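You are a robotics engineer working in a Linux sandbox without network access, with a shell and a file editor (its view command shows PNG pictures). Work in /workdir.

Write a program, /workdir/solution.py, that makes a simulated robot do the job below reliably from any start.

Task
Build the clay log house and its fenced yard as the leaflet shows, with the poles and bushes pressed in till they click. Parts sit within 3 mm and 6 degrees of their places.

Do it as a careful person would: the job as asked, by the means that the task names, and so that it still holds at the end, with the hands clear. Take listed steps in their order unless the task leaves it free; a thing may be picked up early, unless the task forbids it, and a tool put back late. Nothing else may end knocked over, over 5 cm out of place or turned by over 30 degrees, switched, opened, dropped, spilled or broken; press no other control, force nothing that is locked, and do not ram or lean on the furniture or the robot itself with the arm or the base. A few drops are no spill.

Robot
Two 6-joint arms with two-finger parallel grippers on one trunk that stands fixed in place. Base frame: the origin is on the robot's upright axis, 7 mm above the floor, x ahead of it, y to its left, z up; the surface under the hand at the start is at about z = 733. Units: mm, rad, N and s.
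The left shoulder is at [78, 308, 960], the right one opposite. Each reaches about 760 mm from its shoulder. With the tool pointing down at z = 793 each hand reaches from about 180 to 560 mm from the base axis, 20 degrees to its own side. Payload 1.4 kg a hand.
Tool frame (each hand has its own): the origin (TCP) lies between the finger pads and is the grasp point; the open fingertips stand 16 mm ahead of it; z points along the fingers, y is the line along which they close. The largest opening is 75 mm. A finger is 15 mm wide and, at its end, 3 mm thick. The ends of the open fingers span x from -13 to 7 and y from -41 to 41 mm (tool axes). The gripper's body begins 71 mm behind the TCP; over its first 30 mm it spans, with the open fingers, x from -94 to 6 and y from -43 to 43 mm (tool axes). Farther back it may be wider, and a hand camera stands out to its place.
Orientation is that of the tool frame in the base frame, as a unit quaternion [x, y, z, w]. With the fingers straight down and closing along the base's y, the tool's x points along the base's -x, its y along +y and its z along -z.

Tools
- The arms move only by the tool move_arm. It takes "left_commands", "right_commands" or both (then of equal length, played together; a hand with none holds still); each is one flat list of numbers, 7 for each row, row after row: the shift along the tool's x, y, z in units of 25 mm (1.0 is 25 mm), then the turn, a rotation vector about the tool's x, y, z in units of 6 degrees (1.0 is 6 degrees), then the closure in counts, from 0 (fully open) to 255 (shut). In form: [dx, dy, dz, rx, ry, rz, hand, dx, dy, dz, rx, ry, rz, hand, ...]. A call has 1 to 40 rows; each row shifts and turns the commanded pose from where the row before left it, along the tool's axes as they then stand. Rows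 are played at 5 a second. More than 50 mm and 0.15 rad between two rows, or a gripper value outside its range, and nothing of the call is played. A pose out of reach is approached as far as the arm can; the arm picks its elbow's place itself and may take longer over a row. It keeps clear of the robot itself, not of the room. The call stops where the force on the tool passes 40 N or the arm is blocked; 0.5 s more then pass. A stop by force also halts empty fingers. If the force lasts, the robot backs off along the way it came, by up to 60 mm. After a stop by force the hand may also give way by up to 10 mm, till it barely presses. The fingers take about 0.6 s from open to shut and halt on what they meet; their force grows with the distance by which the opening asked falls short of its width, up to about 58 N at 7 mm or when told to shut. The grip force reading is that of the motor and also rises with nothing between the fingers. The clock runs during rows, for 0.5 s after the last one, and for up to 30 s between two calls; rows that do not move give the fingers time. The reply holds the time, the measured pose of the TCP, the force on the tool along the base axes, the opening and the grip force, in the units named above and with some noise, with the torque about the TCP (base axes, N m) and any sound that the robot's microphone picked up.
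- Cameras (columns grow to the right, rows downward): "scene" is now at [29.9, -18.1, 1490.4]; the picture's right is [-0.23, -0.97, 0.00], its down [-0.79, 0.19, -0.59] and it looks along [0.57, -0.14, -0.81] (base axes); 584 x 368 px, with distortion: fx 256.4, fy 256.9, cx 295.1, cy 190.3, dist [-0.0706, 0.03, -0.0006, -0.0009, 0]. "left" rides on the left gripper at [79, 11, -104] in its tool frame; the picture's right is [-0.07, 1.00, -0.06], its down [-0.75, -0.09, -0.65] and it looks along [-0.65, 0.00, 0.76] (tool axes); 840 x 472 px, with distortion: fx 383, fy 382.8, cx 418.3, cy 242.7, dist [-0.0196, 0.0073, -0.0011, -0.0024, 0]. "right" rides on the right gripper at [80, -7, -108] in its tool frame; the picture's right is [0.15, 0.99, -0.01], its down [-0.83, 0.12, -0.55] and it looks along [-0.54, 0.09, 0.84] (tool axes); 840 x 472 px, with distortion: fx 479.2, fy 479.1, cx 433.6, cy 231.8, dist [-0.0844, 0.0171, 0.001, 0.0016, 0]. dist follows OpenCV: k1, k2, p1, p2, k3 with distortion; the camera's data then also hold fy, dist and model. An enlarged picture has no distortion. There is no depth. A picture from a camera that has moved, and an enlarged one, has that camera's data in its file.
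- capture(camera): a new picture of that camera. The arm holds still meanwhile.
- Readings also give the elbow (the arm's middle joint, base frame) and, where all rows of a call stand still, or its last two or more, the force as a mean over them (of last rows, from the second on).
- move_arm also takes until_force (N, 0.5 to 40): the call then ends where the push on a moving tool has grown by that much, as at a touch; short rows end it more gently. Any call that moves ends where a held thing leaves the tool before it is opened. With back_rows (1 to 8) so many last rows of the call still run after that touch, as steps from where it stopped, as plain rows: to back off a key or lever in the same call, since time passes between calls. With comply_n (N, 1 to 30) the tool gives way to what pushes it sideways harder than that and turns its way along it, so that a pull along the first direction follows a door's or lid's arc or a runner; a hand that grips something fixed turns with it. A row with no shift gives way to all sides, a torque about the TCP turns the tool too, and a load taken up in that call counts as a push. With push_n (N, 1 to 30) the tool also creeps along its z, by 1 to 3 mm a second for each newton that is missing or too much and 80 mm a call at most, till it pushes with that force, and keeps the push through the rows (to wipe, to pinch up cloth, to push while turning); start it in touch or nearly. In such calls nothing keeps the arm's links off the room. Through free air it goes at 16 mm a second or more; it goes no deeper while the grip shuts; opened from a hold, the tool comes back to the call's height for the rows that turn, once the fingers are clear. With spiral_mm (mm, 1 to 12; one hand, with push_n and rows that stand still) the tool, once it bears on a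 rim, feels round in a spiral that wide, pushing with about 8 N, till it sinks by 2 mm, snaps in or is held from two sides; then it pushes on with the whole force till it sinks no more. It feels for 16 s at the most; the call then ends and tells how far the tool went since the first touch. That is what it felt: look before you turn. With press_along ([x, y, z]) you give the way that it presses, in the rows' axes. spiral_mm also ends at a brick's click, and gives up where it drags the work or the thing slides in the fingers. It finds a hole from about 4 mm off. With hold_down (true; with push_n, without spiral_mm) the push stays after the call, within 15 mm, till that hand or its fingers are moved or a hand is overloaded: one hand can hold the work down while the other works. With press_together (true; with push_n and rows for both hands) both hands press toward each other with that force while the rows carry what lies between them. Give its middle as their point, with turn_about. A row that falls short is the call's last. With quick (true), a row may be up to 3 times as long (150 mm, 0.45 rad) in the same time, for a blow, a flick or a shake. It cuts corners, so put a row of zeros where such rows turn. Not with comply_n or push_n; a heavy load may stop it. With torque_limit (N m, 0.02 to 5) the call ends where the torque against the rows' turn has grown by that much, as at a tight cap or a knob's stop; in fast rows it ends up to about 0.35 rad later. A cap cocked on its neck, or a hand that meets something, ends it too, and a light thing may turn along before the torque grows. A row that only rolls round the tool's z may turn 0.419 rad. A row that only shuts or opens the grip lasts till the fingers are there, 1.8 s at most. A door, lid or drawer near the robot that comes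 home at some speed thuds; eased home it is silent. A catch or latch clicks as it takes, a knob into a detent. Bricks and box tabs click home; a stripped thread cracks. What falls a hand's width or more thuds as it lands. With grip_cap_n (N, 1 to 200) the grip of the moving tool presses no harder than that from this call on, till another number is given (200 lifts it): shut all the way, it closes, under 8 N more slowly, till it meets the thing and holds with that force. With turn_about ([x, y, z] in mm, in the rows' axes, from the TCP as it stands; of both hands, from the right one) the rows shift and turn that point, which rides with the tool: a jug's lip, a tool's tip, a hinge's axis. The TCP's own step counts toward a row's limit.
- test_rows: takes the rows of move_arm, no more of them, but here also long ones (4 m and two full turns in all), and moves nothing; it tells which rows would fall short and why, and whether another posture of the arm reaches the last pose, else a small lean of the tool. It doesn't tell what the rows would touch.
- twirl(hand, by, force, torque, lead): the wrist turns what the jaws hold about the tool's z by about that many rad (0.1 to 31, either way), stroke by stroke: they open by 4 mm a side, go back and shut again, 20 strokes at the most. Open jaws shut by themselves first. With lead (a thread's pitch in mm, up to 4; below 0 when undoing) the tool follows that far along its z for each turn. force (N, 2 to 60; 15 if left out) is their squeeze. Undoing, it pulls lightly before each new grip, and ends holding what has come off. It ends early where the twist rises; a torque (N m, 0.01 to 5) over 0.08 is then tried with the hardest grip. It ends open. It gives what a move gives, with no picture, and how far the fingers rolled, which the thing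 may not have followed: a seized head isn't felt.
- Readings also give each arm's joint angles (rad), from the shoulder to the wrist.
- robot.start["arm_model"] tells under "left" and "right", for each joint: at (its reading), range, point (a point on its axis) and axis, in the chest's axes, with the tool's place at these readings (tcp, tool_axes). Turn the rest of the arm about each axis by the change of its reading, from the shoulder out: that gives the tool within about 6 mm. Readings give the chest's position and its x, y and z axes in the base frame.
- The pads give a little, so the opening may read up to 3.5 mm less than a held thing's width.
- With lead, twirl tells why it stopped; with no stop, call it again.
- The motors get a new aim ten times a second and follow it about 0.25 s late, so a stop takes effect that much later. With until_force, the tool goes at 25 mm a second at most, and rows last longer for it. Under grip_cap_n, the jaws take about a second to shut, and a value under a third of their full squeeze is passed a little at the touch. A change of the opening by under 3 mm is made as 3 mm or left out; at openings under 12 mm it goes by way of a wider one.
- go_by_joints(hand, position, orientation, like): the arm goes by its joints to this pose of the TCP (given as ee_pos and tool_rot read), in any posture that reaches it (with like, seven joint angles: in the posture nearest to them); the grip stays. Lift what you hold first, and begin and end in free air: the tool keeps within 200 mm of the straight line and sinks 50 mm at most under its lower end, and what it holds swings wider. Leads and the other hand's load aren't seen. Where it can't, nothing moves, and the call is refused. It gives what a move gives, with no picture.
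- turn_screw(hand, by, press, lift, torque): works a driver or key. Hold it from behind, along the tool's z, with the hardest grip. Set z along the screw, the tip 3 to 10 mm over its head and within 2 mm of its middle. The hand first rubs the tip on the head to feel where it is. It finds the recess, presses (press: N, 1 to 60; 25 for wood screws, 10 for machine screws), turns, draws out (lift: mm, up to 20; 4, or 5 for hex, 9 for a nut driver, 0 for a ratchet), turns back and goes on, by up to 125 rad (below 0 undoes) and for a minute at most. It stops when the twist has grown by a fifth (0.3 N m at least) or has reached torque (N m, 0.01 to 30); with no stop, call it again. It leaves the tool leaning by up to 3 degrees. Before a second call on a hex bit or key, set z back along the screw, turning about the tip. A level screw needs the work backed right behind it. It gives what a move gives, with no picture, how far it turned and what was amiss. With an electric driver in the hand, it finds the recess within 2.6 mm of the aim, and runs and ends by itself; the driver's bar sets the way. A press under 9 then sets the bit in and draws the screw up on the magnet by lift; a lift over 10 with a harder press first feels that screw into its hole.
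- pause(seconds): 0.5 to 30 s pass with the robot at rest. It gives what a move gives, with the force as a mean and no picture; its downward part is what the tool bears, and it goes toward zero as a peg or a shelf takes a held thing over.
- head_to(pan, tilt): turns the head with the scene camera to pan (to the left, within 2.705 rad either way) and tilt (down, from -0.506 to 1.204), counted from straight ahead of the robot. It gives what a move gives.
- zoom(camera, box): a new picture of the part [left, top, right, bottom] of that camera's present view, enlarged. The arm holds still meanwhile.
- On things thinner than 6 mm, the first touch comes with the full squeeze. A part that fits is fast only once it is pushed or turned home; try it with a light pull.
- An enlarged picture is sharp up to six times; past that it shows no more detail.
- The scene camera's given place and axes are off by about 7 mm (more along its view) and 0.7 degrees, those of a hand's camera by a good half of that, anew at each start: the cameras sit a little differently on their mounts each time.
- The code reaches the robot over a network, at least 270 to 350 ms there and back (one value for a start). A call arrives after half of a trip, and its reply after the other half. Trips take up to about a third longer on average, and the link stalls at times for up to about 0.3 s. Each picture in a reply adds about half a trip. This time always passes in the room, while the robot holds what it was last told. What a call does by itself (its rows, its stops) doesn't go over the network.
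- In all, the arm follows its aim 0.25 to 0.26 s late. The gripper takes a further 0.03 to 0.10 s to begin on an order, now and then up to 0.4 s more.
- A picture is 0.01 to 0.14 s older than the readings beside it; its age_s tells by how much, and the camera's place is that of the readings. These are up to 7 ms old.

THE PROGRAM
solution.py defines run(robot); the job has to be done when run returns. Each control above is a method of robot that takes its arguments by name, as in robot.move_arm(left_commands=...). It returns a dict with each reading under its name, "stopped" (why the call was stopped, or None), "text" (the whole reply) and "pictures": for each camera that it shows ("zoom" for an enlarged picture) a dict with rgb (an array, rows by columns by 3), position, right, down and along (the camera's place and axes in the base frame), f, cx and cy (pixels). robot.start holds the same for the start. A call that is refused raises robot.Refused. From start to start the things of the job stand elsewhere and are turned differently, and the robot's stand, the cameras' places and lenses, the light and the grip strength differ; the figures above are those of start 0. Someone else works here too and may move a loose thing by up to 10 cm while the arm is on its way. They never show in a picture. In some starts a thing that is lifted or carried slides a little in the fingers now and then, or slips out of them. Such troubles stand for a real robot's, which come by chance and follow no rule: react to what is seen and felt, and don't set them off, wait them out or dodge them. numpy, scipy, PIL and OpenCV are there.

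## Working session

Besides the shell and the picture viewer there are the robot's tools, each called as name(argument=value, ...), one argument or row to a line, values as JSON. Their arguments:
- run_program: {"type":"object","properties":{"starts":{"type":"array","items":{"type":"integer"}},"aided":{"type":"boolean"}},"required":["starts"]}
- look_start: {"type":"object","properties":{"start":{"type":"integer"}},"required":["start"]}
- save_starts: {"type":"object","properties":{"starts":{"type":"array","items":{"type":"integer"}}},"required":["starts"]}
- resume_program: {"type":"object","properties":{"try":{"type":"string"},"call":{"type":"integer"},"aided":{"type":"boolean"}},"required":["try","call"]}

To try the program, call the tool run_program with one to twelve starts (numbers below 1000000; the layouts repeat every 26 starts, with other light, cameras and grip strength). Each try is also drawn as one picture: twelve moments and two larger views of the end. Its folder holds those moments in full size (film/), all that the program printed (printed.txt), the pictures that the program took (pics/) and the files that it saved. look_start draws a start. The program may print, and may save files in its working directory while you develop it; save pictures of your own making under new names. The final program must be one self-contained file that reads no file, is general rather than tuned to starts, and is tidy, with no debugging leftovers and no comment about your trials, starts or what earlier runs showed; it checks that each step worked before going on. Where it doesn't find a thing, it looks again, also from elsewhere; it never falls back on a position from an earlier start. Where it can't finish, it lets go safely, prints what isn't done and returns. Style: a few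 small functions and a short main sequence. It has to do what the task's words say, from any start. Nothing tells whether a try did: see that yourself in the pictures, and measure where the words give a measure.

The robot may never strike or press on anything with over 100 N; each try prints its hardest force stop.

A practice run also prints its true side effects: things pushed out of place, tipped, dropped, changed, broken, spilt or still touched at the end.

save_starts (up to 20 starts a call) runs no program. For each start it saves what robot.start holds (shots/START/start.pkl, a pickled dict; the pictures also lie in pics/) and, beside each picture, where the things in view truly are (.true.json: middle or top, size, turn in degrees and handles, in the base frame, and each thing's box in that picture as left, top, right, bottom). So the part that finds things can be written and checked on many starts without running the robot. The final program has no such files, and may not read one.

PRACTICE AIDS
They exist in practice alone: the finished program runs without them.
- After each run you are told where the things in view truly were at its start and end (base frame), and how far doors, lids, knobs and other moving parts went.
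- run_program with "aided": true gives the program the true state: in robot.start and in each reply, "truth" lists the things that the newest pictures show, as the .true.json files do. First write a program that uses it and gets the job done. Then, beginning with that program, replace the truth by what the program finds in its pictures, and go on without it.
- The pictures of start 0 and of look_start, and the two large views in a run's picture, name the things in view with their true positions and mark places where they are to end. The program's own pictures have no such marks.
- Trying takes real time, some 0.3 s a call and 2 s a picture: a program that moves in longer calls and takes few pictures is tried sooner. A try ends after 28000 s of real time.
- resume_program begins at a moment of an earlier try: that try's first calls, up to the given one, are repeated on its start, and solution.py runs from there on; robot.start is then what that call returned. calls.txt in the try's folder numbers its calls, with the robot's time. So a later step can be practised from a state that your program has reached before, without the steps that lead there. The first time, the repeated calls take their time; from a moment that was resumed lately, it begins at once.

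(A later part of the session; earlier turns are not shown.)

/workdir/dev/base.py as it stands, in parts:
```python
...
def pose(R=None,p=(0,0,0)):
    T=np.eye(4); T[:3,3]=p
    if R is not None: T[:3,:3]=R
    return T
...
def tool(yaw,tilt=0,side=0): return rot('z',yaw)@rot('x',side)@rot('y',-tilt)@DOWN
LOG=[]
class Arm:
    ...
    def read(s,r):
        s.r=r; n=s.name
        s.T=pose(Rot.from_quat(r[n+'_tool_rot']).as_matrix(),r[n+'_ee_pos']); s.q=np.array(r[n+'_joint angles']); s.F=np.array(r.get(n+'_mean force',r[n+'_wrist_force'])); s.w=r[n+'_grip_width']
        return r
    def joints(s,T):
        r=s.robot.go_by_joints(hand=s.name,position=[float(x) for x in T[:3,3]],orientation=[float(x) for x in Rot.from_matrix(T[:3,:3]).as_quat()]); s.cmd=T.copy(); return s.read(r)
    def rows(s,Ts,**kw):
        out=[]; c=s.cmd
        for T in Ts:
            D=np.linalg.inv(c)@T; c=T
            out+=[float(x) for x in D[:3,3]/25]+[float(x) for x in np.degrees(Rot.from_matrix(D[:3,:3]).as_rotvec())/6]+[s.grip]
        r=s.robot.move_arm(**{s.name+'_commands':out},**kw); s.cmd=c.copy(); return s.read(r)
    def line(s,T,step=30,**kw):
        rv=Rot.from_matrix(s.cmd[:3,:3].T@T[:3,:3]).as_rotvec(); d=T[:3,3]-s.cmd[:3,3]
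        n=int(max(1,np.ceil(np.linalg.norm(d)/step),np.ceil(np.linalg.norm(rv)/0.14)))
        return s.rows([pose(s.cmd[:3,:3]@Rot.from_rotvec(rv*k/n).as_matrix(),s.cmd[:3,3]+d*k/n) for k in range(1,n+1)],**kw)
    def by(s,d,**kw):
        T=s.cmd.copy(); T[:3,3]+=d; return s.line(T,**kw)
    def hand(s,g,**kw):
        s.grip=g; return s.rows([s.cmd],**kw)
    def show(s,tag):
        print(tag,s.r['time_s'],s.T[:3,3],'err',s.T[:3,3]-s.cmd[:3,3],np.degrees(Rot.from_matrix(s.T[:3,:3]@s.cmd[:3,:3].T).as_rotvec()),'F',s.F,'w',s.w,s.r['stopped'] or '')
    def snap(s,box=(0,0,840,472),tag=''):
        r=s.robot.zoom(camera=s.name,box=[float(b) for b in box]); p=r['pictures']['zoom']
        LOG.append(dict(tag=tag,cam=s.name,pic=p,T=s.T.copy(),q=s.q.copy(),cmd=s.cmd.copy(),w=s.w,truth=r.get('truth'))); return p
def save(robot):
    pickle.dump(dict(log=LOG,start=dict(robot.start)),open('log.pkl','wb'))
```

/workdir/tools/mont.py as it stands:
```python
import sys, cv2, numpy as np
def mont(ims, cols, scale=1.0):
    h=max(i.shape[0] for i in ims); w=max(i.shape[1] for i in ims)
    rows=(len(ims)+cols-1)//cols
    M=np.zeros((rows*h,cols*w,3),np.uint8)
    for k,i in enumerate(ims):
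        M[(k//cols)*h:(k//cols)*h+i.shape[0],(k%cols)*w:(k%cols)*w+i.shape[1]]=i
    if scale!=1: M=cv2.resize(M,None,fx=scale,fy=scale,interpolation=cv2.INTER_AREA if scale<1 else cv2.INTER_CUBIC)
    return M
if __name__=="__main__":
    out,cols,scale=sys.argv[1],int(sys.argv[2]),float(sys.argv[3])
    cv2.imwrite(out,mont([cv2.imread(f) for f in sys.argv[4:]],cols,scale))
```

run_program(
  starts=[0],
  aided=true,
)

```text
start 0: the program ran to its end; ended at 22 s after 18 calls; force stops 0; side effects: none; picture: runs/009_start0/film.png
truly, at the start (base frame, mm): log house lawn middle [484.0, -78.0, 772.0], turned -102.0 degrees; lower side wall middle [561.0, -435.0, 756.0], turned -91.0 degrees; lower side wall middle [446.0, -298.0, 756.0], turned -91.0 degrees; doorway wall middle [464.0, 363.0, 751.0], turned 7.0 degrees; plain end wall middle [504.0, -299.0, 756.0], turned -91.0 degrees; window wall middle [445.0, -434.0, 752.0], turned -91.0 degrees; window wall middle [562.0, -299.0, 752.0], turned -91.0 degrees; log gable middle [387.0, -433.0, 770.0], turned -89.0 degrees; log gable middle [388.0, -297.0, 770.0], turned 89.0 degrees; plank door middle [520.0, 302.0, 755.0], turned -93.0 degrees; ridge beam middle [212.0, -451.0, 738.0], turned -20.0 degrees; roof half middle [451.0, 119.0, 778.0], turned -102.0 degrees; roof half middle [468.0, 266.0, 778.0], turned -97.0 degrees; long fence middle [511.0, 109.0, 759.0], turned -93.0 degrees; long fence middle [516.0, 214.0, 759.0], turned -93.0 degrees; short fence middle [565.0, 89.0, 759.0], turned -93.0 degrees
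truly, at the end (base frame, mm): log house lawn middle [485.0, -78.0, 772.0], turned -102.0 degrees; lower side wall middle [446.0, -298.0, 756.0], turned -91.0 degrees; doorway wall middle [464.0, 363.0, 751.0], turned 7.0 degrees; plain end wall middle [504.0, -299.0, 756.0], turned -91.0 degrees; window wall middle [562.0, -299.0, 752.0], turned -91.0 degrees; log gable middle [388.0, -297.0, 770.0], turned 89.0 degrees; plank door middle [520.0, 302.0, 755.0], turned -93.0 degrees; roof half middle [451.0, 119.0, 778.0], turned -102.0 degrees; roof half middle [468.0, 266.0, 778.0], turned -97.0 degrees; long fence middle [511.0, 109.0, 759.0], turned -93.0 degrees; long fence middle [516.0, 214.0, 759.0], turned -93.0 degrees; short fence middle [565.0, 89.0, 759.0], turned -93.0 degrees; short fence middle [568.0, 166.0, 759.0], turned -93.0 degrees; corner pole middle [619.0, 89.0, 773.0], turned -19.0 degrees; corner pole middle [621.0, 144.0, 773.0], turned -10.0 degrees; rose bush middle [335.0, -234.0, 744.0], turned -20.0 degrees
7.9] err [4.1 3.7 7.9] [ 0.87 -0.75  0.28] F [ 1.3 -0.3  2.3] w 0.0 
b 4.5 [361.4 -67.5 757.4] err [1.4 2.5 4.4] [ 0.37 -0.17  0.36] F [0.1 0.9 1.5] w 0.0 
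push 6.2 [362.3 -69.9 756.1] err [-5.7  0.1  3.1] [-0.1   0.2   0.33] F [-4.6 -2.1  4. ] w 0.0 
[ 0.76  0.53  0.    2.22 -0.08  1.97  0.65] [0.04, -0.04, -0.05] [([484.0, -78.0, 772.0], -102.0)]
push 7.4 [367.  -71.  756.7] err [-9.  -1.   3.7] [-0.43  1.17  0.59] F [-6.1 -2.   5.9] w 0.0 
[ 0.74  0.54  0.    2.2  -0.05  1.96  0.64] [0.04, -0.17, -0.04] [([484.0, -78.0, 772.0], -102.0)]
push 8.7 [367.7 -71.2 756.8] err [-16.3  -1.2   3.8] [-1.14  2.12  1.32] F [-10.3  -2.5   9.5] w 0.0 
[ 0.74  0.54  0.    2.18 -0.02  1.95  0.62] [0.01, -0.16, -0.07] [([484.0, -78.0, 772.0], -102.0)]
push 9.9 [368.1 -71.7 756.7] err [-23.9  -1.7   3.7] [-1.56  3.53  1.91] F [-11.6  -3.   11.9] w 0.0 
[0.73 0.55 0.   2.15 0.01 1.93 0.61] [0.02, -0.19, -0.1] [([484.0, -78.0, 772.0], -102.0)]
push 11.1 [368.4 -72.3 756.7] err [-31.6  -2.3   3.7] [-2.06  5.09  2.35] F [-13.7  -2.3  12.2] w 0.0 
[0.72 0.56 0.   2.13 0.05 1.91 0.6 ] [-0.04, -0.16, -0.07] [([484.0, -78.0, 772.0], -102.0)]
push 12.3 [368.9 -72.8 756.6] err [-39.1  -2.8   3.6] [-2.24  6.73  2.9 ] F [-15.4  -3.6  15.4] w 0.0 
[0.71 0.56 0.   2.1  0.09 1.89 0.58] [0.06, -0.22, -0.09] [([484.0, -78.0, 772.0], -102.0)]
push 13.6 [369.5 -73.1 756.3] err [-46.5  -3.1   3.3] [-2.52  8.26  3.42] F [-16.8  -3.   17.4] w 0.0 
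[0.7  0.57 0.   2.08 0.13 1.87 0.57] [0.0, -0.28, -0.1] [([485.0, -78.0, 772.0], -102.0)]
push 14.8 [369.9 -73.6 756.4] err [-54.1  -3.6   3.4] [-2.7  10.01  3.97] F [-17.4  -3.3  18. ] w 0.0 
[0.69 0.58 0.   2.05 0.17 1.85 0.56] [-0.05, -0.17, -0.07] [([485.0, -78.0, 772.0], -102.0)]
push 16.0 [370.2 -73.9 756.6] err [-61.8  -3.9   3.6] [-2.69 11.65  4.33] F [-21.5  -3.8  20.9] w 0.0 
[0.68 0.6  0.   2.02 0.21 1.83 0.55] [0.03, -0.23, -0.07] [([485.0, -78.0, 772.0], -102.0)]
push 17.2 [370.6 -74.1 756.6] err [-69.4  -4.1   3.6] [-3.09 13.41  4.45] F [-20.4  -3.5  21.2] w 0.0 
[0.67 0.61 0.   1.98 0.25 1.81 0.55] [0.01, -0.28, -0.08] [([485.0, -78.0, 772.0], -102.0)]
push 18.4 [371.5 -74.6 756.3] err [-76.5  -4.6   3.3] [-3.12 15.16  4.92] F [-20.   -2.9  24. ] w 0.0 
[0.66 0.62 0.   1.96 0.29 1.79 0.53] [0.0, -0.28, -0.09] [([485.0, -78.0, 772.0], -102.0)]
push 19.7 [372.  -75.  756.3] err [-84.   -5.    3.3] [-3.19 17.    5.15] F [-23.1  -2.9  23.7] w 0.0 
[0.65 0.64 0.   1.92 0.33 1.77 0.53] [-0.01, -0.29, -0.05] [([485.0, -78.0, 772.0], -102.0)]
```

```bash
cd /workdir; python3 - <<'EOF'
import pickle, numpy as np
np.set_printoptions(precision=3, suppress=True, linewidth=200)
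for s in (0,1,2,3):
    d=pickle.load(open(f'shots/{s}/start.pkl','rb'))
    for n in ('left','right'):
        m=d['arm_model'][n]; P=np.array(m['point']); A=np.array(m['axis']); q=np.array(m['at']); R=np.array(m['tool_axes']).T; t=np.array(m['tcp'])
        yaw=np.arctan2(-A[1,0],A[1,1]); u=np.array([np.cos(yaw),np.sin(yaw),0])
        pl=lambda p:np.array([(p-P[0])@u,p[2]])
        # wrist centre
        sol=np.linalg.lstsq(np.c_[A[5],-A[6]],P[6]-P[5],rcond=None)[0]; W=P[5]+sol[0]*A[5]
        l=[pl(P[3])-pl(P[1]),pl(P[4])-pl(P[3]),pl(W)-pl(P[4])]
        ang=[np.arctan2(x[0],x[1]) for x in l]
        print(n,yaw-q[0],pl(P[1]),np.linalg.norm(l,axis=1),np.array([ang[0]-q[1],ang[1]-q[1]-q[3],ang[2]-q[1]-q[3]-q[4]])%(2*np.pi),R.T@(t-W),(W-P[0])@A[1], np.array(d[n+'_ee_pos'])-t-d['chest position'])
EOF
```

```text
left 0.8573630648775398 [20.003  0.   ] [263.991 252.222  73.979] [6.283 6.043 6.283] [ 43.988   0.029 166.306] 0.019479999999972755 [ 0.  -0.1 -0.1]
right -0.0001054243773761232 [19.985  0.   ] [264.022 252.141  74.032] [0.    6.043 6.283] [ 44.017   0.016 166.259] 0.0009301166261634494 [ 0.   0.  -0.1]
left -1.1257412533999451 [20.002  0.   ] [263.985 252.277  74.003] [6.283 6.043 6.283] [ 44.033  -0.007 166.218] 0.010335870448811948 [-0.2 -0.   0.1]
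right 1.75703722710141e-05 [19.962  0.   ] [264.    252.295  73.984] [0.    6.043 0.002] [ 43.959  -0.003 166.325] 0.0051999999999716015 [ 0.  -0.1  0. ]
left 1.1143206629118807 [20.034  0.   ] [263.963 252.273  73.946] [6.283 6.043 0.   ] [ 44.033  -0.    166.301] 0.0100199999999741 [-0.2  0.1  0.1]
right -3.8710841387623596e-05 [19.998  0.   ] [264.036 252.226  73.986] [0.    6.043 0.   ] [ 44.013  -0.035 166.291] 0.011879999999986193 [0.3 0.2 0.2]
left -0.45694531349396034 [20.035  0.   ] [263.98  252.173  74.037] [0.    6.043 0.   ] [ 43.933   0.044 166.334] -0.009903515042550912 [ 0.2  0.3 -0.1]
right -9.710526612494164e-05 [20.039  0.   ] [263.969 252.272  74.002] [0.    6.043 0.001] [ 44.051   0.02  166.203] 0.014882176216484981 [-0.   0.2  0. ]
```

```bash
cd /workdir; cat > dev/kin.py <<'EOF'
def rx(a): c,s=np.cos(a),np.sin(a); return np.array([[1,0,0],[0,c,-s],[0,s,c]])
def ry(a): c,s=np.cos(a),np.sin(a); return np.array([[c,0,s],[0,1,0],[-s,0,c]])
def rz(a): c,s=np.cos(a),np.sin(a); return np.array([[c,-s,0],[s,c,0],[0,0,1]])
SG={'left':-1,'right':1}
def fk(n,q):
    s=SG[n]; a=q[1]; b=a+q[2]-0.2402; c=q[1]+q[2]+q[3]
    W=np.array([60,-300*s,960])+rz(s*q[0])@np.array([20+264*np.sin(a)+252.24*np.sin(b)+74*np.sin(c),0,264*np.cos(a)+252.24*np.cos(b)+74*np.cos(c)])
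    R=rz(s*q[0])@ry(c)@rx(s*(q[4]-np.pi/2))@rz(s*q[5])
    return pose(R,W+R@[44,0,166.3])
def ik(n,T):
    s=SG[n]; R=T[:3,:3]; W=T[:3,3]-R@[44,0,166.3]-[60,-300*s,960]
    yaw=np.arctan2(W[1],W[0]); M=rz(-yaw)@R
    c=np.arctan2(M[0,2],M[2,2])%(2*np.pi); e=-np.arcsin(M[1,2]); f=np.arctan2(M[1,0],M[1,1])
    r=np.hypot(W[0],W[1])-20-74*np.sin(c); z=W[2]-74*np.cos(c)
    k=np.arccos((r*r+z*z-264**2-252.24**2)/(2*264*252.24)); a=np.arctan2(r,z)-np.arctan2(252.24*np.sin(k),264+252.24*np.cos(k))
    return np.array([s*yaw,a,k+0.2402,c-a-k-0.2402,np.pi/2+s*e,s*f])
def jac(n,q):
    T=fk(n,q); J=np.zeros((6,6))
    for i in range(6):
        d=np.zeros(6); d[i]=1e-5; U=fk(n,q+d)
        J[:3,i]=(U[:3,3]-T[:3,3])/1e-5; J[3:,i]=Rot.from_matrix(U[:3,:3]@T[:3,:3].T).as_rotvec()/1e-5
    return J
def q6(q): return np.array(q)[[0,1,3,4,5,6]]
def taus(A):
    J=jac(A.name,q6(A.q)); return J[:3].T@A.F/1000+J[3:].T@np.array(A.r[A.name+'_torque'])
EOF
cat > dev/e2.py <<'EOF'
def run(robot):
    np.set_printoptions(precision=3)
    R=Arm(robot,'right'); L=Arm(robot,'left')
    for A in (R,L): print(fk(A.name,q6(A.q))[:3,3]-A.T[:3,3], ik(A.name,A.T)-q6(A.q))
    R.hand(255)
    R.joints(pose(tool(0,20),[360,-70,800]))
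    R.line(pose(tool(0,20),[360,-70,756]),step=10)
    R.by([16,0,0],step=4); R.show('touch'); q0=q6(R.q); J=jac('right',q0); K=np.array([80,80,80,10,10,10])
    for f in (3,6,9,12,15,19,23,27):
        r=R.line(fk('right',q0+J[:3].T@[f,0,0]/1000/K),step=4); r=R.rows([R.cmd]*3)
        e=q6(R.q)-ik('right',R.cmd)
        print(f,R.T[:3,3],R.F,e,taus(R)/e,[(t['centre'],t['yaw']) for t in r['truth'] if 'lawn' in t['name']])
        if r['stopped'] or R.T[0,3]>385: break
    R.snap()
    R.line(pose(tool(0,20),[350,-70,790]),step=10)
    save(robot)
EOF
cat dev/base.py dev/kin.py dev/e2.py > solution.py
```

```text
(no output)
```

run_program(
  starts=[0],
  aided=true,
)

```text
start 0: the program ran to its end; ended at 27 s after 16 calls; force stops 0; side effects: none; picture: runs/010_start0/film.png
truly, at the start (base frame, mm): log house lawn middle [484.0, -78.0, 772.0], turned -102.0 degrees; lower side wall middle [561.0, -435.0, 756.0], turned -91.0 degrees; lower side wall middle [446.0, -298.0, 756.0], turned -91.0 degrees; doorway wall middle [464.0, 363.0, 751.0], turned 7.0 degrees; plain end wall middle [504.0, -299.0, 756.0], turned -91.0 degrees; window wall middle [445.0, -434.0, 752.0], turned -91.0 degrees; window wall middle [562.0, -299.0, 752.0], turned -91.0 degrees; log gable middle [387.0, -433.0, 770.0], turned -89.0 degrees; log gable middle [388.0, -297.0, 770.0], turned 89.0 degrees; plank door middle [520.0, 302.0, 755.0], turned -93.0 degrees; ridge beam middle [212.0, -451.0, 738.0], turned -20.0 degrees; roof half middle [451.0, 119.0, 778.0], turned -102.0 degrees; roof half middle [468.0, 266.0, 778.0], turned -97.0 degrees; long fence middle [511.0, 109.0, 759.0], turned -93.0 degrees; long fence middle [516.0, 214.0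, 759.0], turned -93.0 degrees; short fence middle [565.0, 89.0, 759.0], turned -93.0 degrees
truly, at the end (base frame, mm): log house lawn middle [503.0, -80.0, 772.0], turned -103.0 degrees; lower side wall middle [446.0, -298.0, 756.0], turned -91.0 degrees; doorway wall middle [464.0, 363.0, 751.0], turned 7.0 degrees; plain end wall middle [504.0, -299.0, 756.0], turned -91.0 degrees; window wall middle [562.0, -299.0, 752.0], turned -91.0 degrees; log gable middle [388.0, -297.0, 770.0], turned 89.0 degrees; plank door middle [520.0, 302.0, 755.0], turned -93.0 degrees; roof half middle [451.0, 119.0, 778.0], turned -102.0 degrees; roof half middle [468.0, 266.0, 778.0], turned -97.0 degrees; long fence middle [511.0, 109.0, 759.0], turned -93.0 degrees; long fence middle [516.0, 214.0, 759.0], turned -93.0 degrees; short fence middle [565.0, 89.0, 759.0], turned -93.0 degrees; short fence middle [568.0, 166.0, 759.0], turned -93.0 degrees; corner pole middle [619.0, 89.0, 773.0], turned -19.0 degrees; corner pole middle [621.0, 144.0, 773.0], turned -10.0 degrees; rose bush middle [335.0, -234.0, 744.0], turned -20.0 degrees
[-0.211 -0.082  0.107] [-0.     0.    -0.    -0.001 -0.001 -0.   ]
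[-0.033 -0.105 -0.066] [-0.     0.    -0.001  0.     0.    -0.   ]
touch 6.2 [368.8 -68.3 758.3] err [-7.2  1.7  2.3] [0.166 0.661 0.378] F [-4.7 -1.6  1.6] w 0.0 
3 [370.  -68.3 758.8] [-1.98  0.47  2.78] [ 0.009  0.004  0.01   0.059 -0.029  0.   ] [  65.023 -199.915   -9.332    3.214    9.436 1556.374] [([484.0, -78.0, 772.0], -102.0)]
6 [370.7 -69.  759.1] [-6.63 -0.85  1.86] [ 0.015  0.01   0.023  0.115 -0.057  0.   ] [  84.487   62.867   94.82    12.971    9.928 -946.745] [([484.0, -78.0, 772.0], -102.0)]
9 [371.9 -69.2 759.7] [-8.43 -0.3   2.69] [ 0.024  0.014  0.035  0.17  -0.085  0.   ] [  77.189   37.591   68.804   10.075   10.173 -157.681] [([485.0, -78.0, 772.0], -102.0)]
12 [379.8 -67.9 763.1] [-10.68  -0.57   2.75] [ 0.03   0.017  0.042  0.211 -0.097  0.   ] [76.234 50.558 74.96  10.293 10.896 -2.821] [([490.0, -78.0, 772.0], -103.0)]
15 [459.  -48.2 800.5] [-0.4   0.03 -1.02] [ 0.008  0.011  0.009  0.023 -0.018  0.003] [18.28  53.168 56.863 10.66   8.326 -5.806] [([503.0, -80.0, 772.0], -103.0)]
```

```bash
cd /workdir; cat > dev/e3.py <<'EOF'
def proj(p,X):
    d=np.atleast_2d(X)-p['position']; z=d@p['along']
    return np.c_[p['cx']+p['f']*(d@p['right'])/z,p['cy']+p['f']*(d@p['down'])/z]
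def run(robot):
    R=Arm(robot,'right'); L=Arm(robot,'left')
    for A in (R,L): A.joints(pose(tool(0,45),[330,-300*SG[A.name],1180]))
    robot.head_to(pan=0,tilt=1.05)
    r=robot.capture(camera='scene'); p=r['pictures']['scene']; LOG.append(dict(pic=p,truth=r['truth']))
    r=robot.zoom(camera='scene',box=[0,0,584,368]); LOG.append(dict(pic=r['pictures']['zoom'],truth=r['truth']))
    for x in (620,320):
        for y in (450,0,-450):
            uv=proj(p,[[x+a,y+b,740] for a in (-155,155) for b in (-230,230)])
            b=np.r_[np.maximum(uv.min(0),0),np.minimum(uv.max(0),[584,368])]
            r=robot.zoom(camera='scene',box=[float(v) for v in b]); LOG.append(dict(pic=r['pictures']['zoom'],truth=r['truth']))
    save(robot)
EOF
cat dev/base.py dev/kin.py dev/e3.py > solution.py
```

```text
(no output)
```

run_program(
  starts=[3,4,10,11],
  aided=true,
)

```text
start 3: the program ran to its end; ended at 8 s after 11 calls; force stops 0; side effects: none; picture: runs/011_start3/film.png
truly, at the start (base frame, mm): log house lawn middle [538.0, 120.0, 789.0], turned -87.0 degrees; lower side wall middle [362.0, 433.0, 773.0], turned 119.0 degrees; lower side wall middle [463.0, 489.0, 773.0], turned 119.0 degrees; doorway wall middle [479.0, 342.0, 773.0], turned -61.0 degrees; plain end wall middle [412.0, 461.0, 773.0], turned -61.0 degrees; window wall middle [428.0, 314.0, 768.0], turned 119.0 degrees; window wall middle [529.0, 370.0, 768.0], turned 119.0 degrees; log gable middle [514.0, 517.0, 786.0], turned 119.0 degrees; plank door middle [582.0, -269.0, 772.0], turned 88.0 degrees; ridge beam middle [519.0, -262.0, 768.0], turned -146.0 degrees; roof half middle [645.0, -107.0, 794.0], turned 96.0 degrees; roof half middle [687.0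, -270.0, 788.0], turned 8.0 degrees; long fence middle [588.0, -77.0, 775.0], turned 88.0 degrees; long fence middle [585.0, -181.0, 775.0], turned 88.0 degrees; short fence middle [535.0, -58.0, 775.0], turned 88.0 degrees; short fence middle [533.0, -135.0, 775.0], turned 88.0 degrees
truly, at the end (base frame, mm): log house lawn middle [538.0, 120.0, 789.0], turned -87.0 degrees; lower side wall middle [362.0, 433.0, 773.0], turned 119.0 degrees; lower side wall middle [463.0, 489.0, 773.0], turned 119.0 degrees; doorway wall middle [479.0, 342.0, 773.0], turned -61.0 degrees; plain end wall middle [412.0, 461.0, 773.0], turned -61.0 degrees; window wall middle [428.0, 314.0, 768.0], turned 119.0 degrees; window wall middle [529.0, 370.0, 768.0], turned 119.0 degrees; log gable middle [514.0, 517.0, 786.0], turned 119.0 degrees; log gable middle [574.0, 410.0, 786.0], turned -61.0 degrees; plank door middle [582.0, -269.0, 772.0], turned 88.0 degrees; ridge beam middle [519.0, -262.0, 768.0], turned -146.0 degrees; roof half middle [645.0, -107.0, 794.0], turned 96.0 degrees; roof half middle [687.0, -270.0, 788.0], turned 8.0 degrees; long fence middle [588.0, -77.0, 775.0], turned 88.0 degrees; long fence middle [585.0, -181.0, 775.0], turned 88.0 degrees; short fence middle [535.0, -58.0, 775.0], turned 88.0 degrees

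start 4: the program ran to its end; ended at 9 s after 11 calls; force stops 0; side effects: none; picture: runs/011_start4/film.png
truly, at the start (base frame, mm): log house lawn middle [540.0, 164.0, 775.0], turned 174.0 degrees; lower side wall middle [624.0, -200.0, 759.0], turned -92.0 degrees; lower side wall middle [511.0, -61.0, 759.0], turned -92.0 degrees; doorway wall middle [377.0, 403.0, 754.0], turned 88.0 degrees; plain end wall middle [569.0, -62.0, 759.0], turned -92.0 degrees; window wall middle [508.0, -197.0, 754.0], turned -92.0 degrees; window wall middle [627.0, -64.0, 754.0], turned -92.0 degrees; log gable middle [450.0, -195.0, 772.0], turned -92.0 degrees; log gable middle [453.0, -59.0, 772.0], turned -92.0 degrees; plank door middle [502.0, 554.0, 758.0], turned -95.0 degrees; ridge beam middle [297.0, -61.0, 741.0], turned -8.0 degrees; roof half middle [421.0, 384.0, 780.0], turned -97.0 degrees; roof half middle [433.0, 521.0, 780.0], turned -95.0 degrees; long fence middle [486.0, 362.0, 761.0], turned -95.0 degrees; long fence middle [495.0, 467.0, 761.0], turned -95.0 degrees; short fence middle [538.0, 341.0, 761.0], turned -95.0 degrees
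truly, at the end (base frame, mm): log house lawn middle [540.0, 164.0, 775.0], turned 174.0 degrees; lower side wall middle [624.0, -200.0, 759.0], turned -92.0 degrees; lower side wall middle [511.0, -61.0, 759.0], turned -92.0 degrees; doorway wall middle [377.0, 403.0, 754.0], turned 88.0 degrees; plain end wall middle [569.0, -62.0, 759.0], turned -92.0 degrees; window wall middle [508.0, -197.0, 754.0], turned -92.0 degrees; window wall middle [627.0, -64.0, 754.0], turned -92.0 degrees; log gable middle [450.0, -195.0, 772.0], turned -92.0 degrees; log gable middle [453.0, -59.0, 772.0], turned -92.0 degrees; plank door middle [502.0, 554.0, 758.0], turned -95.0 degrees; ridge beam middle [297.0, -61.0, 741.0], turned -8.0 degrees; roof half middle [421.0, 384.0, 780.0], turned -97.0 degrees; roof half middle [433.0, 521.0, 780.0], turned -95.0 degrees; long fence middle [486.0, 362.0, 761.0], turned -95.0 degrees; long fence middle [495.0, 467.0, 761.0], turned -95.0 degrees; short fence middle [538.0, 341.0, 761.0], turned -95.0 degrees

start 10: the program ran to its end; ended at 9 s after 11 calls; force stops 0; side effects: none; picture: runs/011_start10/film.png
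truly, at the start (base frame, mm): log house lawn middle [527.0, -43.0, 785.0], turned -77.0 degrees; lower side wall middle [618.0, -392.0, 770.0], turned 94.0 degrees; lower side wall middle [606.0, -257.0, 769.0], turned -86.0 degrees; doorway wall middle [554.0, -396.0, 769.0], turned 93.0 degrees; plain end wall middle [548.0, -260.0, 769.0], turned 94.0 degrees; window wall middle [499.0, -400.0, 764.0], turned -86.0 degrees; window wall middle [396.0, 279.0, 759.0], turned -94.0 degrees; log gable middle [441.0, -403.0, 782.0], turned -86.0 degrees; log gable middle [432.0, -267.0, 782.0], turned -86.0 degrees; plank door middle [520.0, 362.0, 768.0], turned -91.0 degrees; ridge beam middle [609.0, 340.0, 764.0], turned -23.0 degrees; roof half middle [447.0, 173.0, 790.0], turned -94.0 degrees; roof half middle [627.0, -397.0, 784.0], turned 2.0 degrees; long fence middle [516.0, 169.0, 771.0], turned 89.0 degrees; long fence middle [518.0, 274.0, 771.0], turned -91.0 degrees; short fence middle [570.0, 151.0, 771.0], turned -91.0 degrees
truly, at the end (base frame, mm): log house lawn middle [527.0, -43.0, 785.0], turned -77.0 degrees; lower side wall middle [618.0, -392.0, 770.0], turned 94.0 degrees; lower side wall middle [606.0, -257.0, 769.0], turned -86.0 degrees; doorway wall middle [554.0, -396.0, 769.0], turned 93.0 degrees; plain end wall middle [548.0, -260.0, 769.0], turned 94.0 degrees; window wall middle [499.0, -400.0, 764.0], turned -86.0 degrees; window wall middle [396.0, 279.0, 759.0], turned -94.0 degrees; log gable middle [441.0, -403.0, 782.0], turned -86.0 degrees; log gable middle [432.0, -267.0, 782.0], turned -86.0 degrees; plank door middle [520.0, 362.0, 768.0], turned -91.0 degrees; ridge beam middle [609.0, 340.0, 764.0], turned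 -23.0 degrees; roof half middle [447.0, 173.0, 790.0], turned -94.0 degrees; roof half middle [627.0, -397.0, 784.0], turned 2.0 degrees; long fence middle [516.0, 169.0, 771.0], turned 89.0 degrees; long fence middle [518.0, 274.0, 771.0], turned -91.0 degrees; short fence middle [570.0, 151.0, 771.0], turned -91.0 degrees

start 11: the program ran to its end; ended at 9 s after 11 calls; force stops 0; side effects: none; picture: runs/011_start11/film.png
truly, at the start (base frame, mm): log house lawn middle [492.0, 231.0, 777.0], turned -66.0 degrees; lower side wall middle [276.0, 508.0, 761.0], turned 127.0 degrees; lower side wall middle [359.0, 400.0, 761.0], turned 127.0 degrees; doorway wall middle [322.0, 543.0, 761.0], turned 127.0 degrees; plain end wall middle [396.0, 446.0, 761.0], turned 127.0 degrees; window wall middle [368.0, 578.0, 757.0], turned 128.0 degrees; window wall middle [451.0, 470.0, 757.0], turned 127.0 degrees; log gable middle [414.0, 614.0, 775.0], turned 127.0 degrees; log gable middle [497.0, 506.0, 775.0], turned 127.0 degrees; plank door middle [559.0, -172.0, 760.0], turned 104.0 degrees; ridge beam middle [454.0, -135.0, 756.0], turned 117.0 degrees; roof half middle [580.0, 8.0, 783.0], turned 105.0 degrees; roof half middle [638.0, -134.0, 776.0], turned -137.0 degrees; long fence middle [511.0, 15.0, 764.0], turned 104.0 degrees; long fence middle [537.0, -87.0, 764.0], turned 104.0 degrees; short fence middle [455.0, 18.0, 764.0], turned 104.0 degrees
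truly, at the end (base frame, mm): log house lawn middle [492.0, 231.0, 777.0], turned -66.0 degrees; lower side wall middle [276.0, 508.0, 761.0], turned 127.0 degrees; lower side wall middle [359.0, 400.0, 761.0], turned 127.0 degrees; doorway wall middle [322.0, 543.0, 761.0], turned 127.0 degrees; plain end wall middle [396.0, 446.0, 761.0], turned 127.0 degrees; window wall middle [368.0, 578.0, 757.0], turned 128.0 degrees; window wall middle [451.0, 470.0, 757.0], turned 127.0 degrees; log gable middle [414.0, 614.0, 775.0], turned 127.0 degrees; log gable middle [497.0, 506.0, 775.0], turned 127.0 degrees; plank door middle [559.0, -172.0, 760.0], turned 104.0 degrees; ridge beam middle [454.0, -135.0, 756.0], turned 117.0 degrees; roof half middle [580.0, 8.0, 783.0], turned 105.0 degrees; roof half middle [638.0, -134.0, 776.0], turned -137.0 degrees; long fence middle [511.0, 15.0, 764.0], turned 104.0 degrees; long fence middle [537.0, -87.0, 764.0], turned 104.0 degrees; short fence middle [455.0, 18.0, 764.0], turned 104.0 degrees
```

```bash
cd /workdir; ls -la --time-style=full-iso runs/*/solution.py runs/*/log.pkl | tail -8
```

```text
-rw-r--r-- 1 agent agent 8259043 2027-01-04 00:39:07.590865801 +0000 runs/011_start10/log.pkl
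-rw-r--r-- 1 agent agent    4713 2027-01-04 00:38:58.543362979 +0000 runs/011_start10/solution.py
-rw-r--r-- 1 agent agent 8259041 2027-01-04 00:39:02.610865619 +0000 runs/011_start11/log.pkl
-rw-r--r-- 1 agent agent    4713 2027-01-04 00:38:52.408190024 +0000 runs/011_start11/solution.py
-rw-r--r-- 1 agent agent 8259038 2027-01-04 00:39:01.862865592 +0000 runs/011_start3/log.pkl
-rw-r--r-- 1 agent agent    4713 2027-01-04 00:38:52.297438581 +0000 runs/011_start3/solution.py
-rw-r--r-- 1 agent agent 8259041 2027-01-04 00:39:03.294865644 +0000 runs/011_start4/log.pkl
-rw-r--r-- 1 agent agent    4713 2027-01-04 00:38:53.545634906 +0000 runs/011_start4/solution.py
```

```bash
cd /workdir; cat > tools/geo.py <<'EOF'
import numpy as np, cv2, pickle, sys, glob
sys.path.insert(0,'/workdir/tools')
from mont import mont
np.set_printoptions(precision=2, suppress=True, linewidth=200)
def proj(p,X):
    d=np.asarray(X,float)-p['position']; z=d@p['along']
    return np.stack([p['cx']+p['f']*(d@p['right'])/z,p['cy']+p['f']*(d@p['down'])/z],-1)
def ortho(pics,z,x0,x1,y0,y1,s=1):
    X,Y=np.meshgrid(np.arange(x1,x0,-s),np.arange(y1,y0,-s),indexing='ij'); P=np.stack([X,Y,X*0+z],-1)
    out=np.zeros(X.shape+(3,),np.uint8); best=np.zeros(X.shape)
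    for p in pics:
        uv=proj(p,P).astype(np.float32); h,w=p['rgb'].shape[:2]
        m=np.minimum(np.minimum(uv[...,0],w-1-uv[...,0]),np.minimum(uv[...,1],h-1-uv[...,1]))
        im=cv2.remap(p['rgb'],uv[...,0],uv[...,1],cv2.INTER_LINEAR); k=m>best; out[k]=im[k]; best[k]=m[k]
    return out
def bgr(a): return np.ascontiguousarray(a[...,::-1])
EOF
python3 - <<'EOF'
import sys; sys.path.insert(0,'tools')
from geo import *
ims=[]
for s in (4,10,11):
    L=pickle.load(open(f'runs/011_start{s}/log.pkl','rb'))['log']
    z=L[0]['truth'][0]['foot_top_z'][0]
    ims.append(bgr(ortho([l['pic'] for l in L[2:]],z,150,780,-700,800,1.0)))
cv2.imwrite('v/a.png',mont(ims,1,0.9))
EOF
```

```text
(no output)
```

View /workdir/v/a.png

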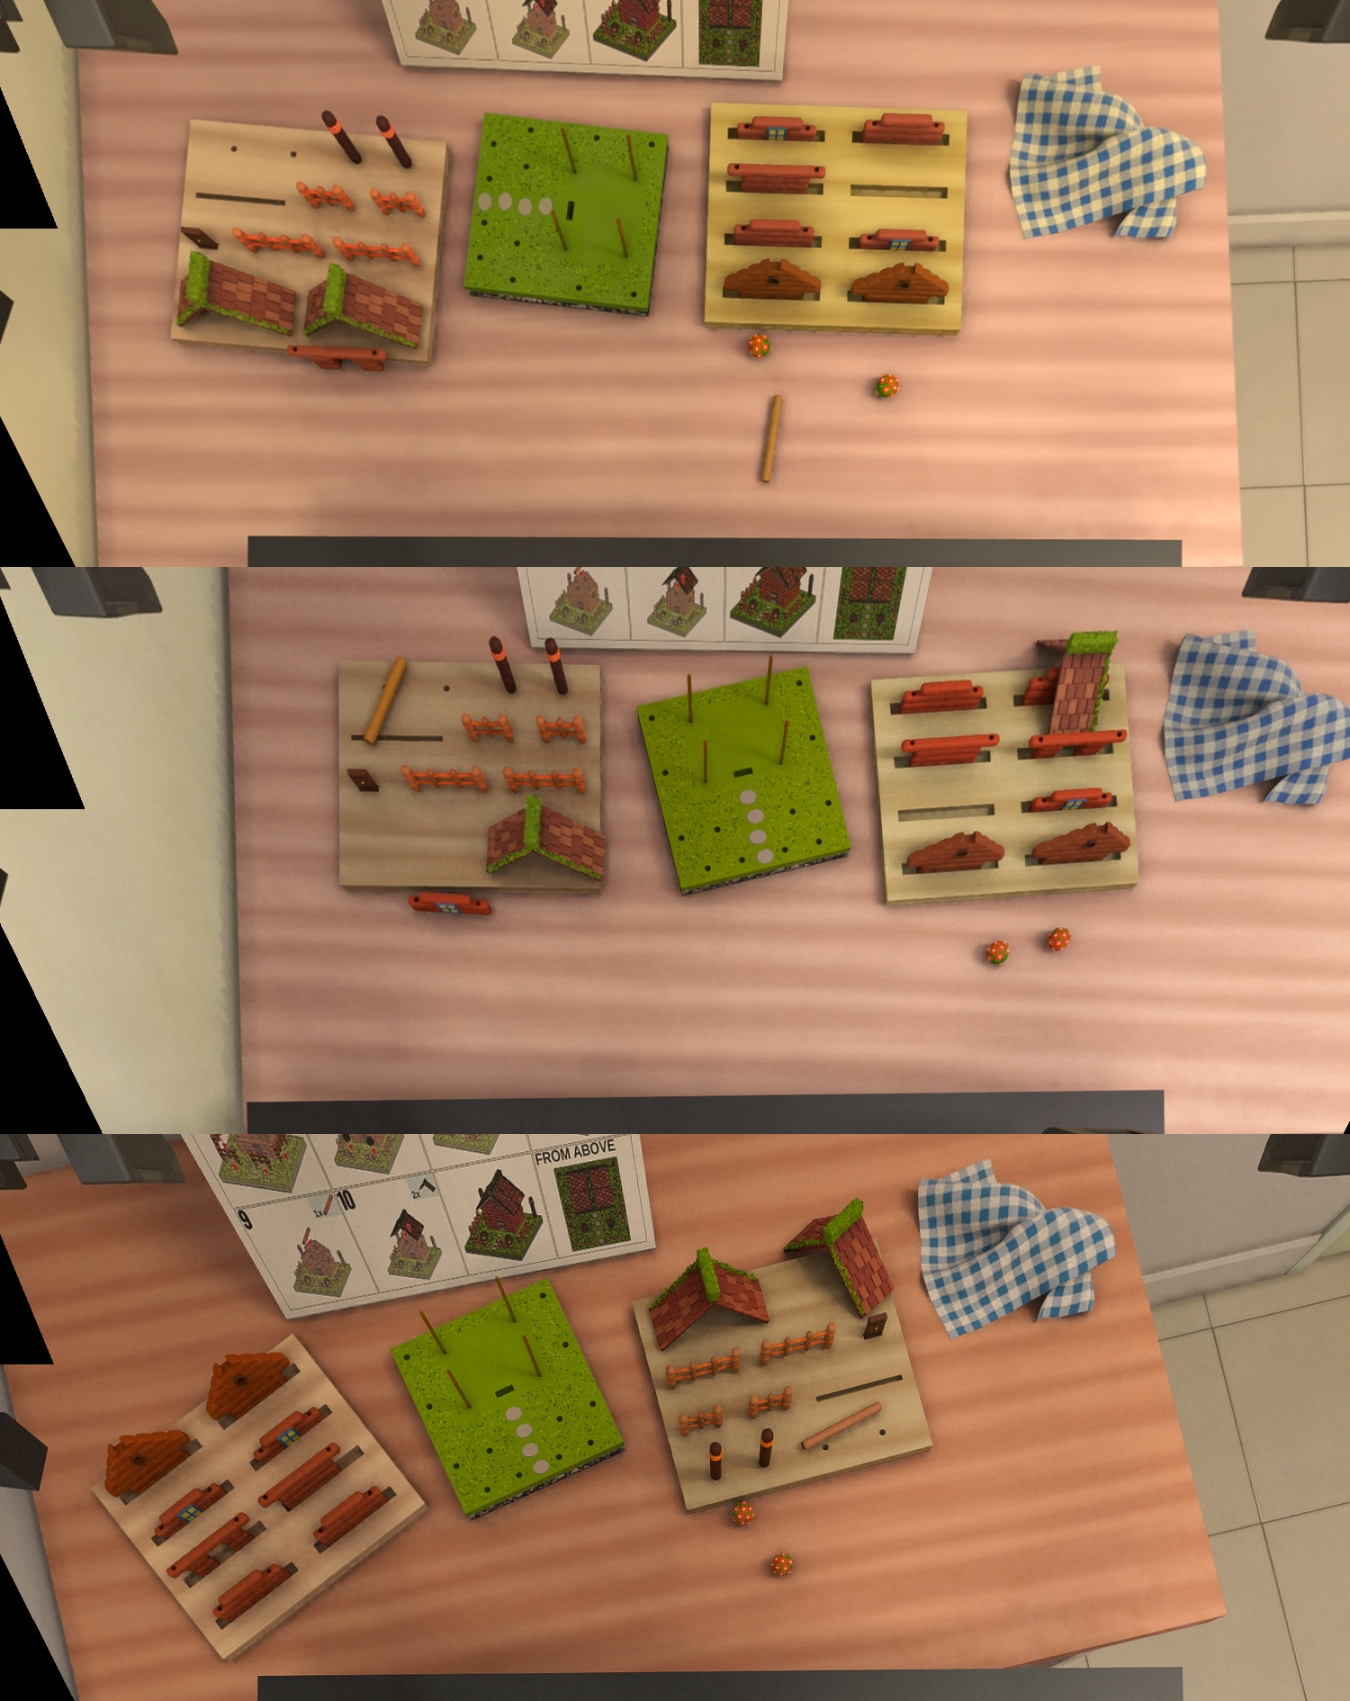

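```bash
cd /workdir; cat >> dev/kin.py <<'EOF'
LO=np.array([-2.58,-1.53,0.3,-1.53,0.04,-2.05]); HI=np.array([3.0,2.05,3.05,1.53,3.1,2.05])
def ok(n,T):
    with np.errstate(all='ignore'): q=ik(n,T)
    return bool(np.all(q>LO+.03) and np.all(q<HI-.03))
def mount(robot,n):
    r=robot.start; p=r['pictures'][n]
    return np.linalg.inv(pose(Rot.from_quat(r[n+'_tool_rot']).as_matrix(),r[n+'_ee_pos']))@pose(np.c_[p['right'],p['down'],p['along']],p['position'])
def aim(M,R,target,dist,up=0.2):
    d=M[:3,:3]@[0,-up,1]; d/=np.linalg.norm(d)
    return pose(R,np.array(target)-R@(M[:3,3]+dist*d))
def proj(p,X):
    d=np.atleast_2d(X)-p['position']; z=d@p['along']
    return np.c_[p['cx']+p['f']*(d@p['right'])/z,p['cy']+p['f']*(d@p['down'])/z]
def szoom(robot,p,c,tag='',z=6):
    u,v=proj(p,c)[0]; r=robot.zoom(camera='scene',box=[float(x) for x in (u-292/z,v-184/z,u+292/z,v+184/z)]); LOG.append(dict(tag=tag,cam='scene',pic=r['pictures']['zoom'],truth=r.get('truth')))
def park(A): A.joints(pose(tool(0,45),[330,-300*SG[A.name],1180]))
EOF
cat > dev/e4.py <<'EOF'
def run(robot):
    R=Arm(robot,'right'); L=Arm(robot,'left'); rng=np.random.default_rng(0)
    for A in (R,L): park(A)
    t=robot.start['truth'][0]; c=np.array(t['centre']); c[2]=t['foot_top_z'][0]+18
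    robot.head_to(pan=0,tilt=1.05)
    p=robot.capture(camera='scene')['pictures']['scene']
    szoom(robot,p,c,'lawn',4.5); szoom(robot,p,c+[50,0,0],'lawn'); szoom(robot,p,c-[50,0,0],'lawn')
    for A in (R,L):
        M=mount(robot,A.name); n=0
        while n<26:
            Rm=tool(SG[A.name]*30+rng.uniform(-115,115),rng.uniform(-20,35),rng.uniform(-15,15))
            T=aim(M,Rm,c+np.r_[rng.uniform(-30,30,2),0],rng.uniform(230,360))
            if not ok(A.name,T) or T[2,3]<c[2]+105 or T[0,3]>500: continue
            try: A.joints(T)
            except robot.Refused as e: print(e); continue
            robot.pause(seconds=0.5); A.read(robot.pause(seconds=0.5)); A.snap(tag='cal'); n+=1
        T=aim(M,tool(SG[A.name]*30,5),c,260); A.joints(T)
        for ax in range(3):
            for d in (8,-8,-8,8):
                v=np.zeros(3); v[ax]=d; A.by(v); A.read(robot.pause(seconds=0.5)); A.snap(tag='rev')
        park(A)
    save(robot)
EOF
cat dev/base.py dev/kin.py dev/e4.py > solution.py
```

```text
(no output)
```

run_program(
  starts=[9,17,19],
  aided=true,
)

```text
start 9: the program crashed; ended at 289 s after 254 calls; force stops 0; side effects: none; picture: runs/012_start9/film.png
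truly, at the start (base frame, mm): log house lawn middle [496.0, -29.0, 778.0], turned -110.0 degrees; lower side wall middle [516.0, 382.0, 762.0], turned 72.0 degrees; lower side wall middle [551.0, 116.0, 757.0], turned -27.0 degrees; doorway wall middle [567.0, 351.0, 762.0], turned -107.0 degrees; plain end wall middle [530.0, 235.0, 762.0], turned 72.0 degrees; window wall middle [626.0, 347.0, 757.0], turned 72.0 degrees; window wall middle [585.0, 217.0, 757.0], turned 72.0 degrees; log gable middle [682.0, 329.0, 776.0], turned 72.0 degrees; log gable middle [640.0, 199.0, 776.0], turned 72.0 degrees; plank door middle [401.0, -400.0, 761.0], turned 65.0 degrees; ridge beam middle [215.0, -134.0, 744.0], turned 124.0 degrees; roof half middle [536.0, -259.0, 783.0], turned 81.0 degrees; roof half middle [466.0, -387.0, 783.0], turned 63.0 degrees; long fence middle [481.0, -224.0, 764.0], turned 65.0 degrees; long fence middle [438.0, -320.0, 764.0], turned 65.0 degrees; short fence middle [439.0, -187.0, 764.0], turned 65.0 degrees
truly, at the end (base frame, mm): log house lawn middle [496.0, -29.0, 778.0], turned -110.0 degrees; lower side wall middle [516.0, 382.0, 762.0], turned 72.0 degrees; lower side wall middle [551.0, 116.0, 757.0], turned -27.0 degrees; doorway wall middle [567.0, 351.0, 762.0], turned -107.0 degrees; window wall middle [626.0, 347.0, 757.0], turned 72.0 degrees; log gable middle [682.0, 329.0, 776.0], turned 72.0 degrees; log gable middle [640.0, 199.0, 776.0], turned 72.0 degrees; plank door middle [401.0, -400.0, 761.0], turned 65.0 degrees; ridge beam middle [215.0, -134.0, 744.0], turned 124.0 degrees; roof half middle [536.0, -259.0, 783.0], turned 81.0 degrees; roof half middle [466.0, -387.0, 783.0], turned 63.0 degrees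; long fence middle [481.0, -224.0, 764.0], turned 65.0 degrees; long fence middle [438.0, -320.0, 764.0], turned 65.0 degrees; short fence middle [439.0, -187.0, 764.0], turned 65.0 degrees; short fence middle [407.0, -257.0, 764.0], turned -114.0 degrees; corner pole middle [389.0, -166.0, 778.0], turned 35.0 degrees
Traceback (most recent call last):
  File "solution.py", line 99, in run
    T=aim(M,tool(SG[A.name]*30,5),c,260); A.joints(T)
                                          ~~~~~~~~^^^
  File "solution.py", line 20, in joints
    r=s.robot.go_by_joints(hand=s.name,position=[float(x) for x in T[:3,3]],orientation=[float(x) for x in Rot.from_matrix(T[:3,:3]).as_quat()]); s.cmd=T.copy(); return s.read(r)
Refused: it found no way there; nothing moved

start 17: the program crashed; ended at 132 s after 112 calls; force stops 0; side effects: none; picture: runs/012_start17/film.png
truly, at the start (base frame, mm): log house lawn middle [519.0, 15.0, 769.0], turned -84.0 degrees; lower side wall middle [440.0, -249.0, 753.0], turned 97.0 degrees; lower side wall middle [456.0, -384.0, 753.0], turned 97.0 degrees; doorway wall middle [513.0, -378.0, 753.0], turned -83.0 degrees; plain end wall middle [498.0, -243.0, 753.0], turned -83.0 degrees; window wall middle [555.0, -236.0, 748.0], turned 97.0 degrees; window wall middle [571.0, -371.0, 748.0], turned 97.0 degrees; log gable middle [613.0, -229.0, 767.0], turned 97.0 degrees; log gable middle [629.0, -364.0, 767.0], turned 97.0 degrees; plank door middle [539.0, 192.0, 752.0], turned 78.0 degrees; ridge beam middle [435.0, 280.0, 748.0], turned -85.0 degrees; roof half middle [629.0, 366.0, 775.0], turned 69.0 degrees; roof half middle [603.0, 217.0, 775.0], turned 74.0 degrees; long fence middle [579.0,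 381.0, 755.0], turned 78.0 degrees; long fence middle [557.0, 279.0, 755.0], turned 78.0 degrees; short fence middle [530.0, 409.0, 755.0], turned 78.0 degrees
truly, at the end (base frame, mm): log house lawn middle [519.0, 15.0, 769.0], turned -84.0 degrees; lower side wall middle [440.0, -249.0, 753.0], turned 97.0 degrees; lower side wall middle [456.0, -384.0, 753.0], turned 97.0 degrees; doorway wall middle [513.0, -378.0, 753.0], turned -83.0 degrees; plain end wall middle [498.0, -243.0, 753.0], turned -83.0 degrees; window wall middle [555.0, -236.0, 748.0], turned 97.0 degrees; window wall middle [571.0, -371.0, 748.0], turned 97.0 degrees; log gable middle [613.0, -229.0, 767.0], turned 97.0 degrees; log gable middle [629.0, -364.0, 767.0], turned 97.0 degrees; plank door middle [539.0, 192.0, 752.0], turned 78.0 degrees; ridge beam middle [435.0, 280.0, 748.0], turned -85.0 degrees; roof half middle [629.0, 366.0, 775.0], turned 69.0 degrees; roof half middle [603.0, 217.0, 775.0], turned 74.0 degrees; long fence middle [579.0, 381.0, 755.0], turned 78.0 degrees; long fence middle [557.0, 279.0, 755.0], turned 78.0 degrees; short fence middle [530.0, 409.0, 755.0], turned 78.0 degrees
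Traceback (most recent call last):
  File "solution.py", line 99, in run
    T=aim(M,tool(SG[A.name]*30,5),c,260); A.joints(T)
                                          ~~~~~~~~^^^
  File "solution.py", line 20, in joints
    r=s.robot.go_by_joints(hand=s.name,position=[float(x) for x in T[:3,3]],orientation=[float(x) for x in Rot.from_matrix(T[:3,:3]).as_quat()]); s.cmd=T.copy(); return s.read(r)
Refused: it found no way there; nothing moved

start 19: the program crashed; ended at 133 s after 112 calls; force stops 0; side effects: none; picture: runs/012_start19/film.png
truly, at the start (base frame, mm): log house lawn middle [507.0, 18.0, 772.0], turned -81.0 degrees; lower side wall middle [351.0, 406.0, 756.0], turned 103.0 degrees; lower side wall middle [463.0, 433.0, 756.0], turned 103.0 degrees; doorway wall middle [439.0, 287.0, 756.0], turned 103.0 degrees; plain end wall middle [407.0, 419.0, 756.0], turned 103.0 degrees; window wall middle [382.0, 274.0, 751.0], turned 103.0 degrees; window wall middle [495.0, 300.0, 751.0], turned 103.0 degrees; log gable middle [520.0, 446.0, 770.0], turned 103.0 degrees; log gable middle [551.0, 314.0, 770.0], turned 103.0 degrees; plank door middle [631.0, -345.0, 755.0], turned 100.0 degrees; ridge beam middle [472.0, -336.0, 738.0], turned 103.0 degrees; roof half middle [658.0, -153.0, 777.0], turned 95.0 degrees; roof half middle [688.0, -304.0, 777.0], turned 88.0 degrees; long fence middle [598.0, -155.0, 758.0], turned 100.0 degrees; long fence middle [616.0, -258.0, 758.0], turned 100.0 degrees; short fence middle [542.0, -147.0, 758.0], turned 100.0 degrees
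truly, at the end (base frame, mm): log house lawn middle [507.0, 18.0, 772.0], turned -81.0 degrees; lower side wall middle [351.0, 406.0, 756.0], turned 103.0 degrees; lower side wall middle [463.0, 433.0, 756.0], turned 103.0 degrees; doorway wall middle [439.0, 287.0, 756.0], turned 103.0 degrees; plain end wall middle [407.0, 419.0, 756.0], turned 103.0 degrees; window wall middle [382.0, 274.0, 751.0], turned 103.0 degrees; window wall middle [495.0, 300.0, 751.0], turned 103.0 degrees; log gable middle [520.0, 446.0, 770.0], turned 103.0 degrees; log gable middle [551.0, 314.0, 770.0], turned 103.0 degrees; plank door middle [631.0, -345.0, 755.0], turned 100.0 degrees; ridge beam middle [472.0, -336.0, 738.0], turned 103.0 degrees; roof half middle [658.0, -153.0, 777.0], turned 95.0 degrees; roof half middle [688.0, -304.0, 777.0], turned 88.0 degrees; long fence middle [598.0, -155.0, 758.0], turned 100.0 degrees; long fence middle [616.0, -258.0, 758.0], turned 100.0 degrees; short fence middle [542.0, -147.0, 758.0], turned 100.0 degrees
Traceback (most recent call last):
  File "solution.py", line 99, in run
    T=aim(M,tool(SG[A.name]*30,5),c,260); A.joints(T)
                                          ~~~~~~~~^^^
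  File "solution.py", line 20, in joints
    r=s.robot.go_by_joints(hand=s.name,position=[float(x) for x in T[:3,3]],orientation=[float(x) for x in Rot.from_matrix(T[:3,:3]).as_quat()]); s.cmd=T.copy(); return s.read(r)
Refused: it found no way there; nothing moved
```

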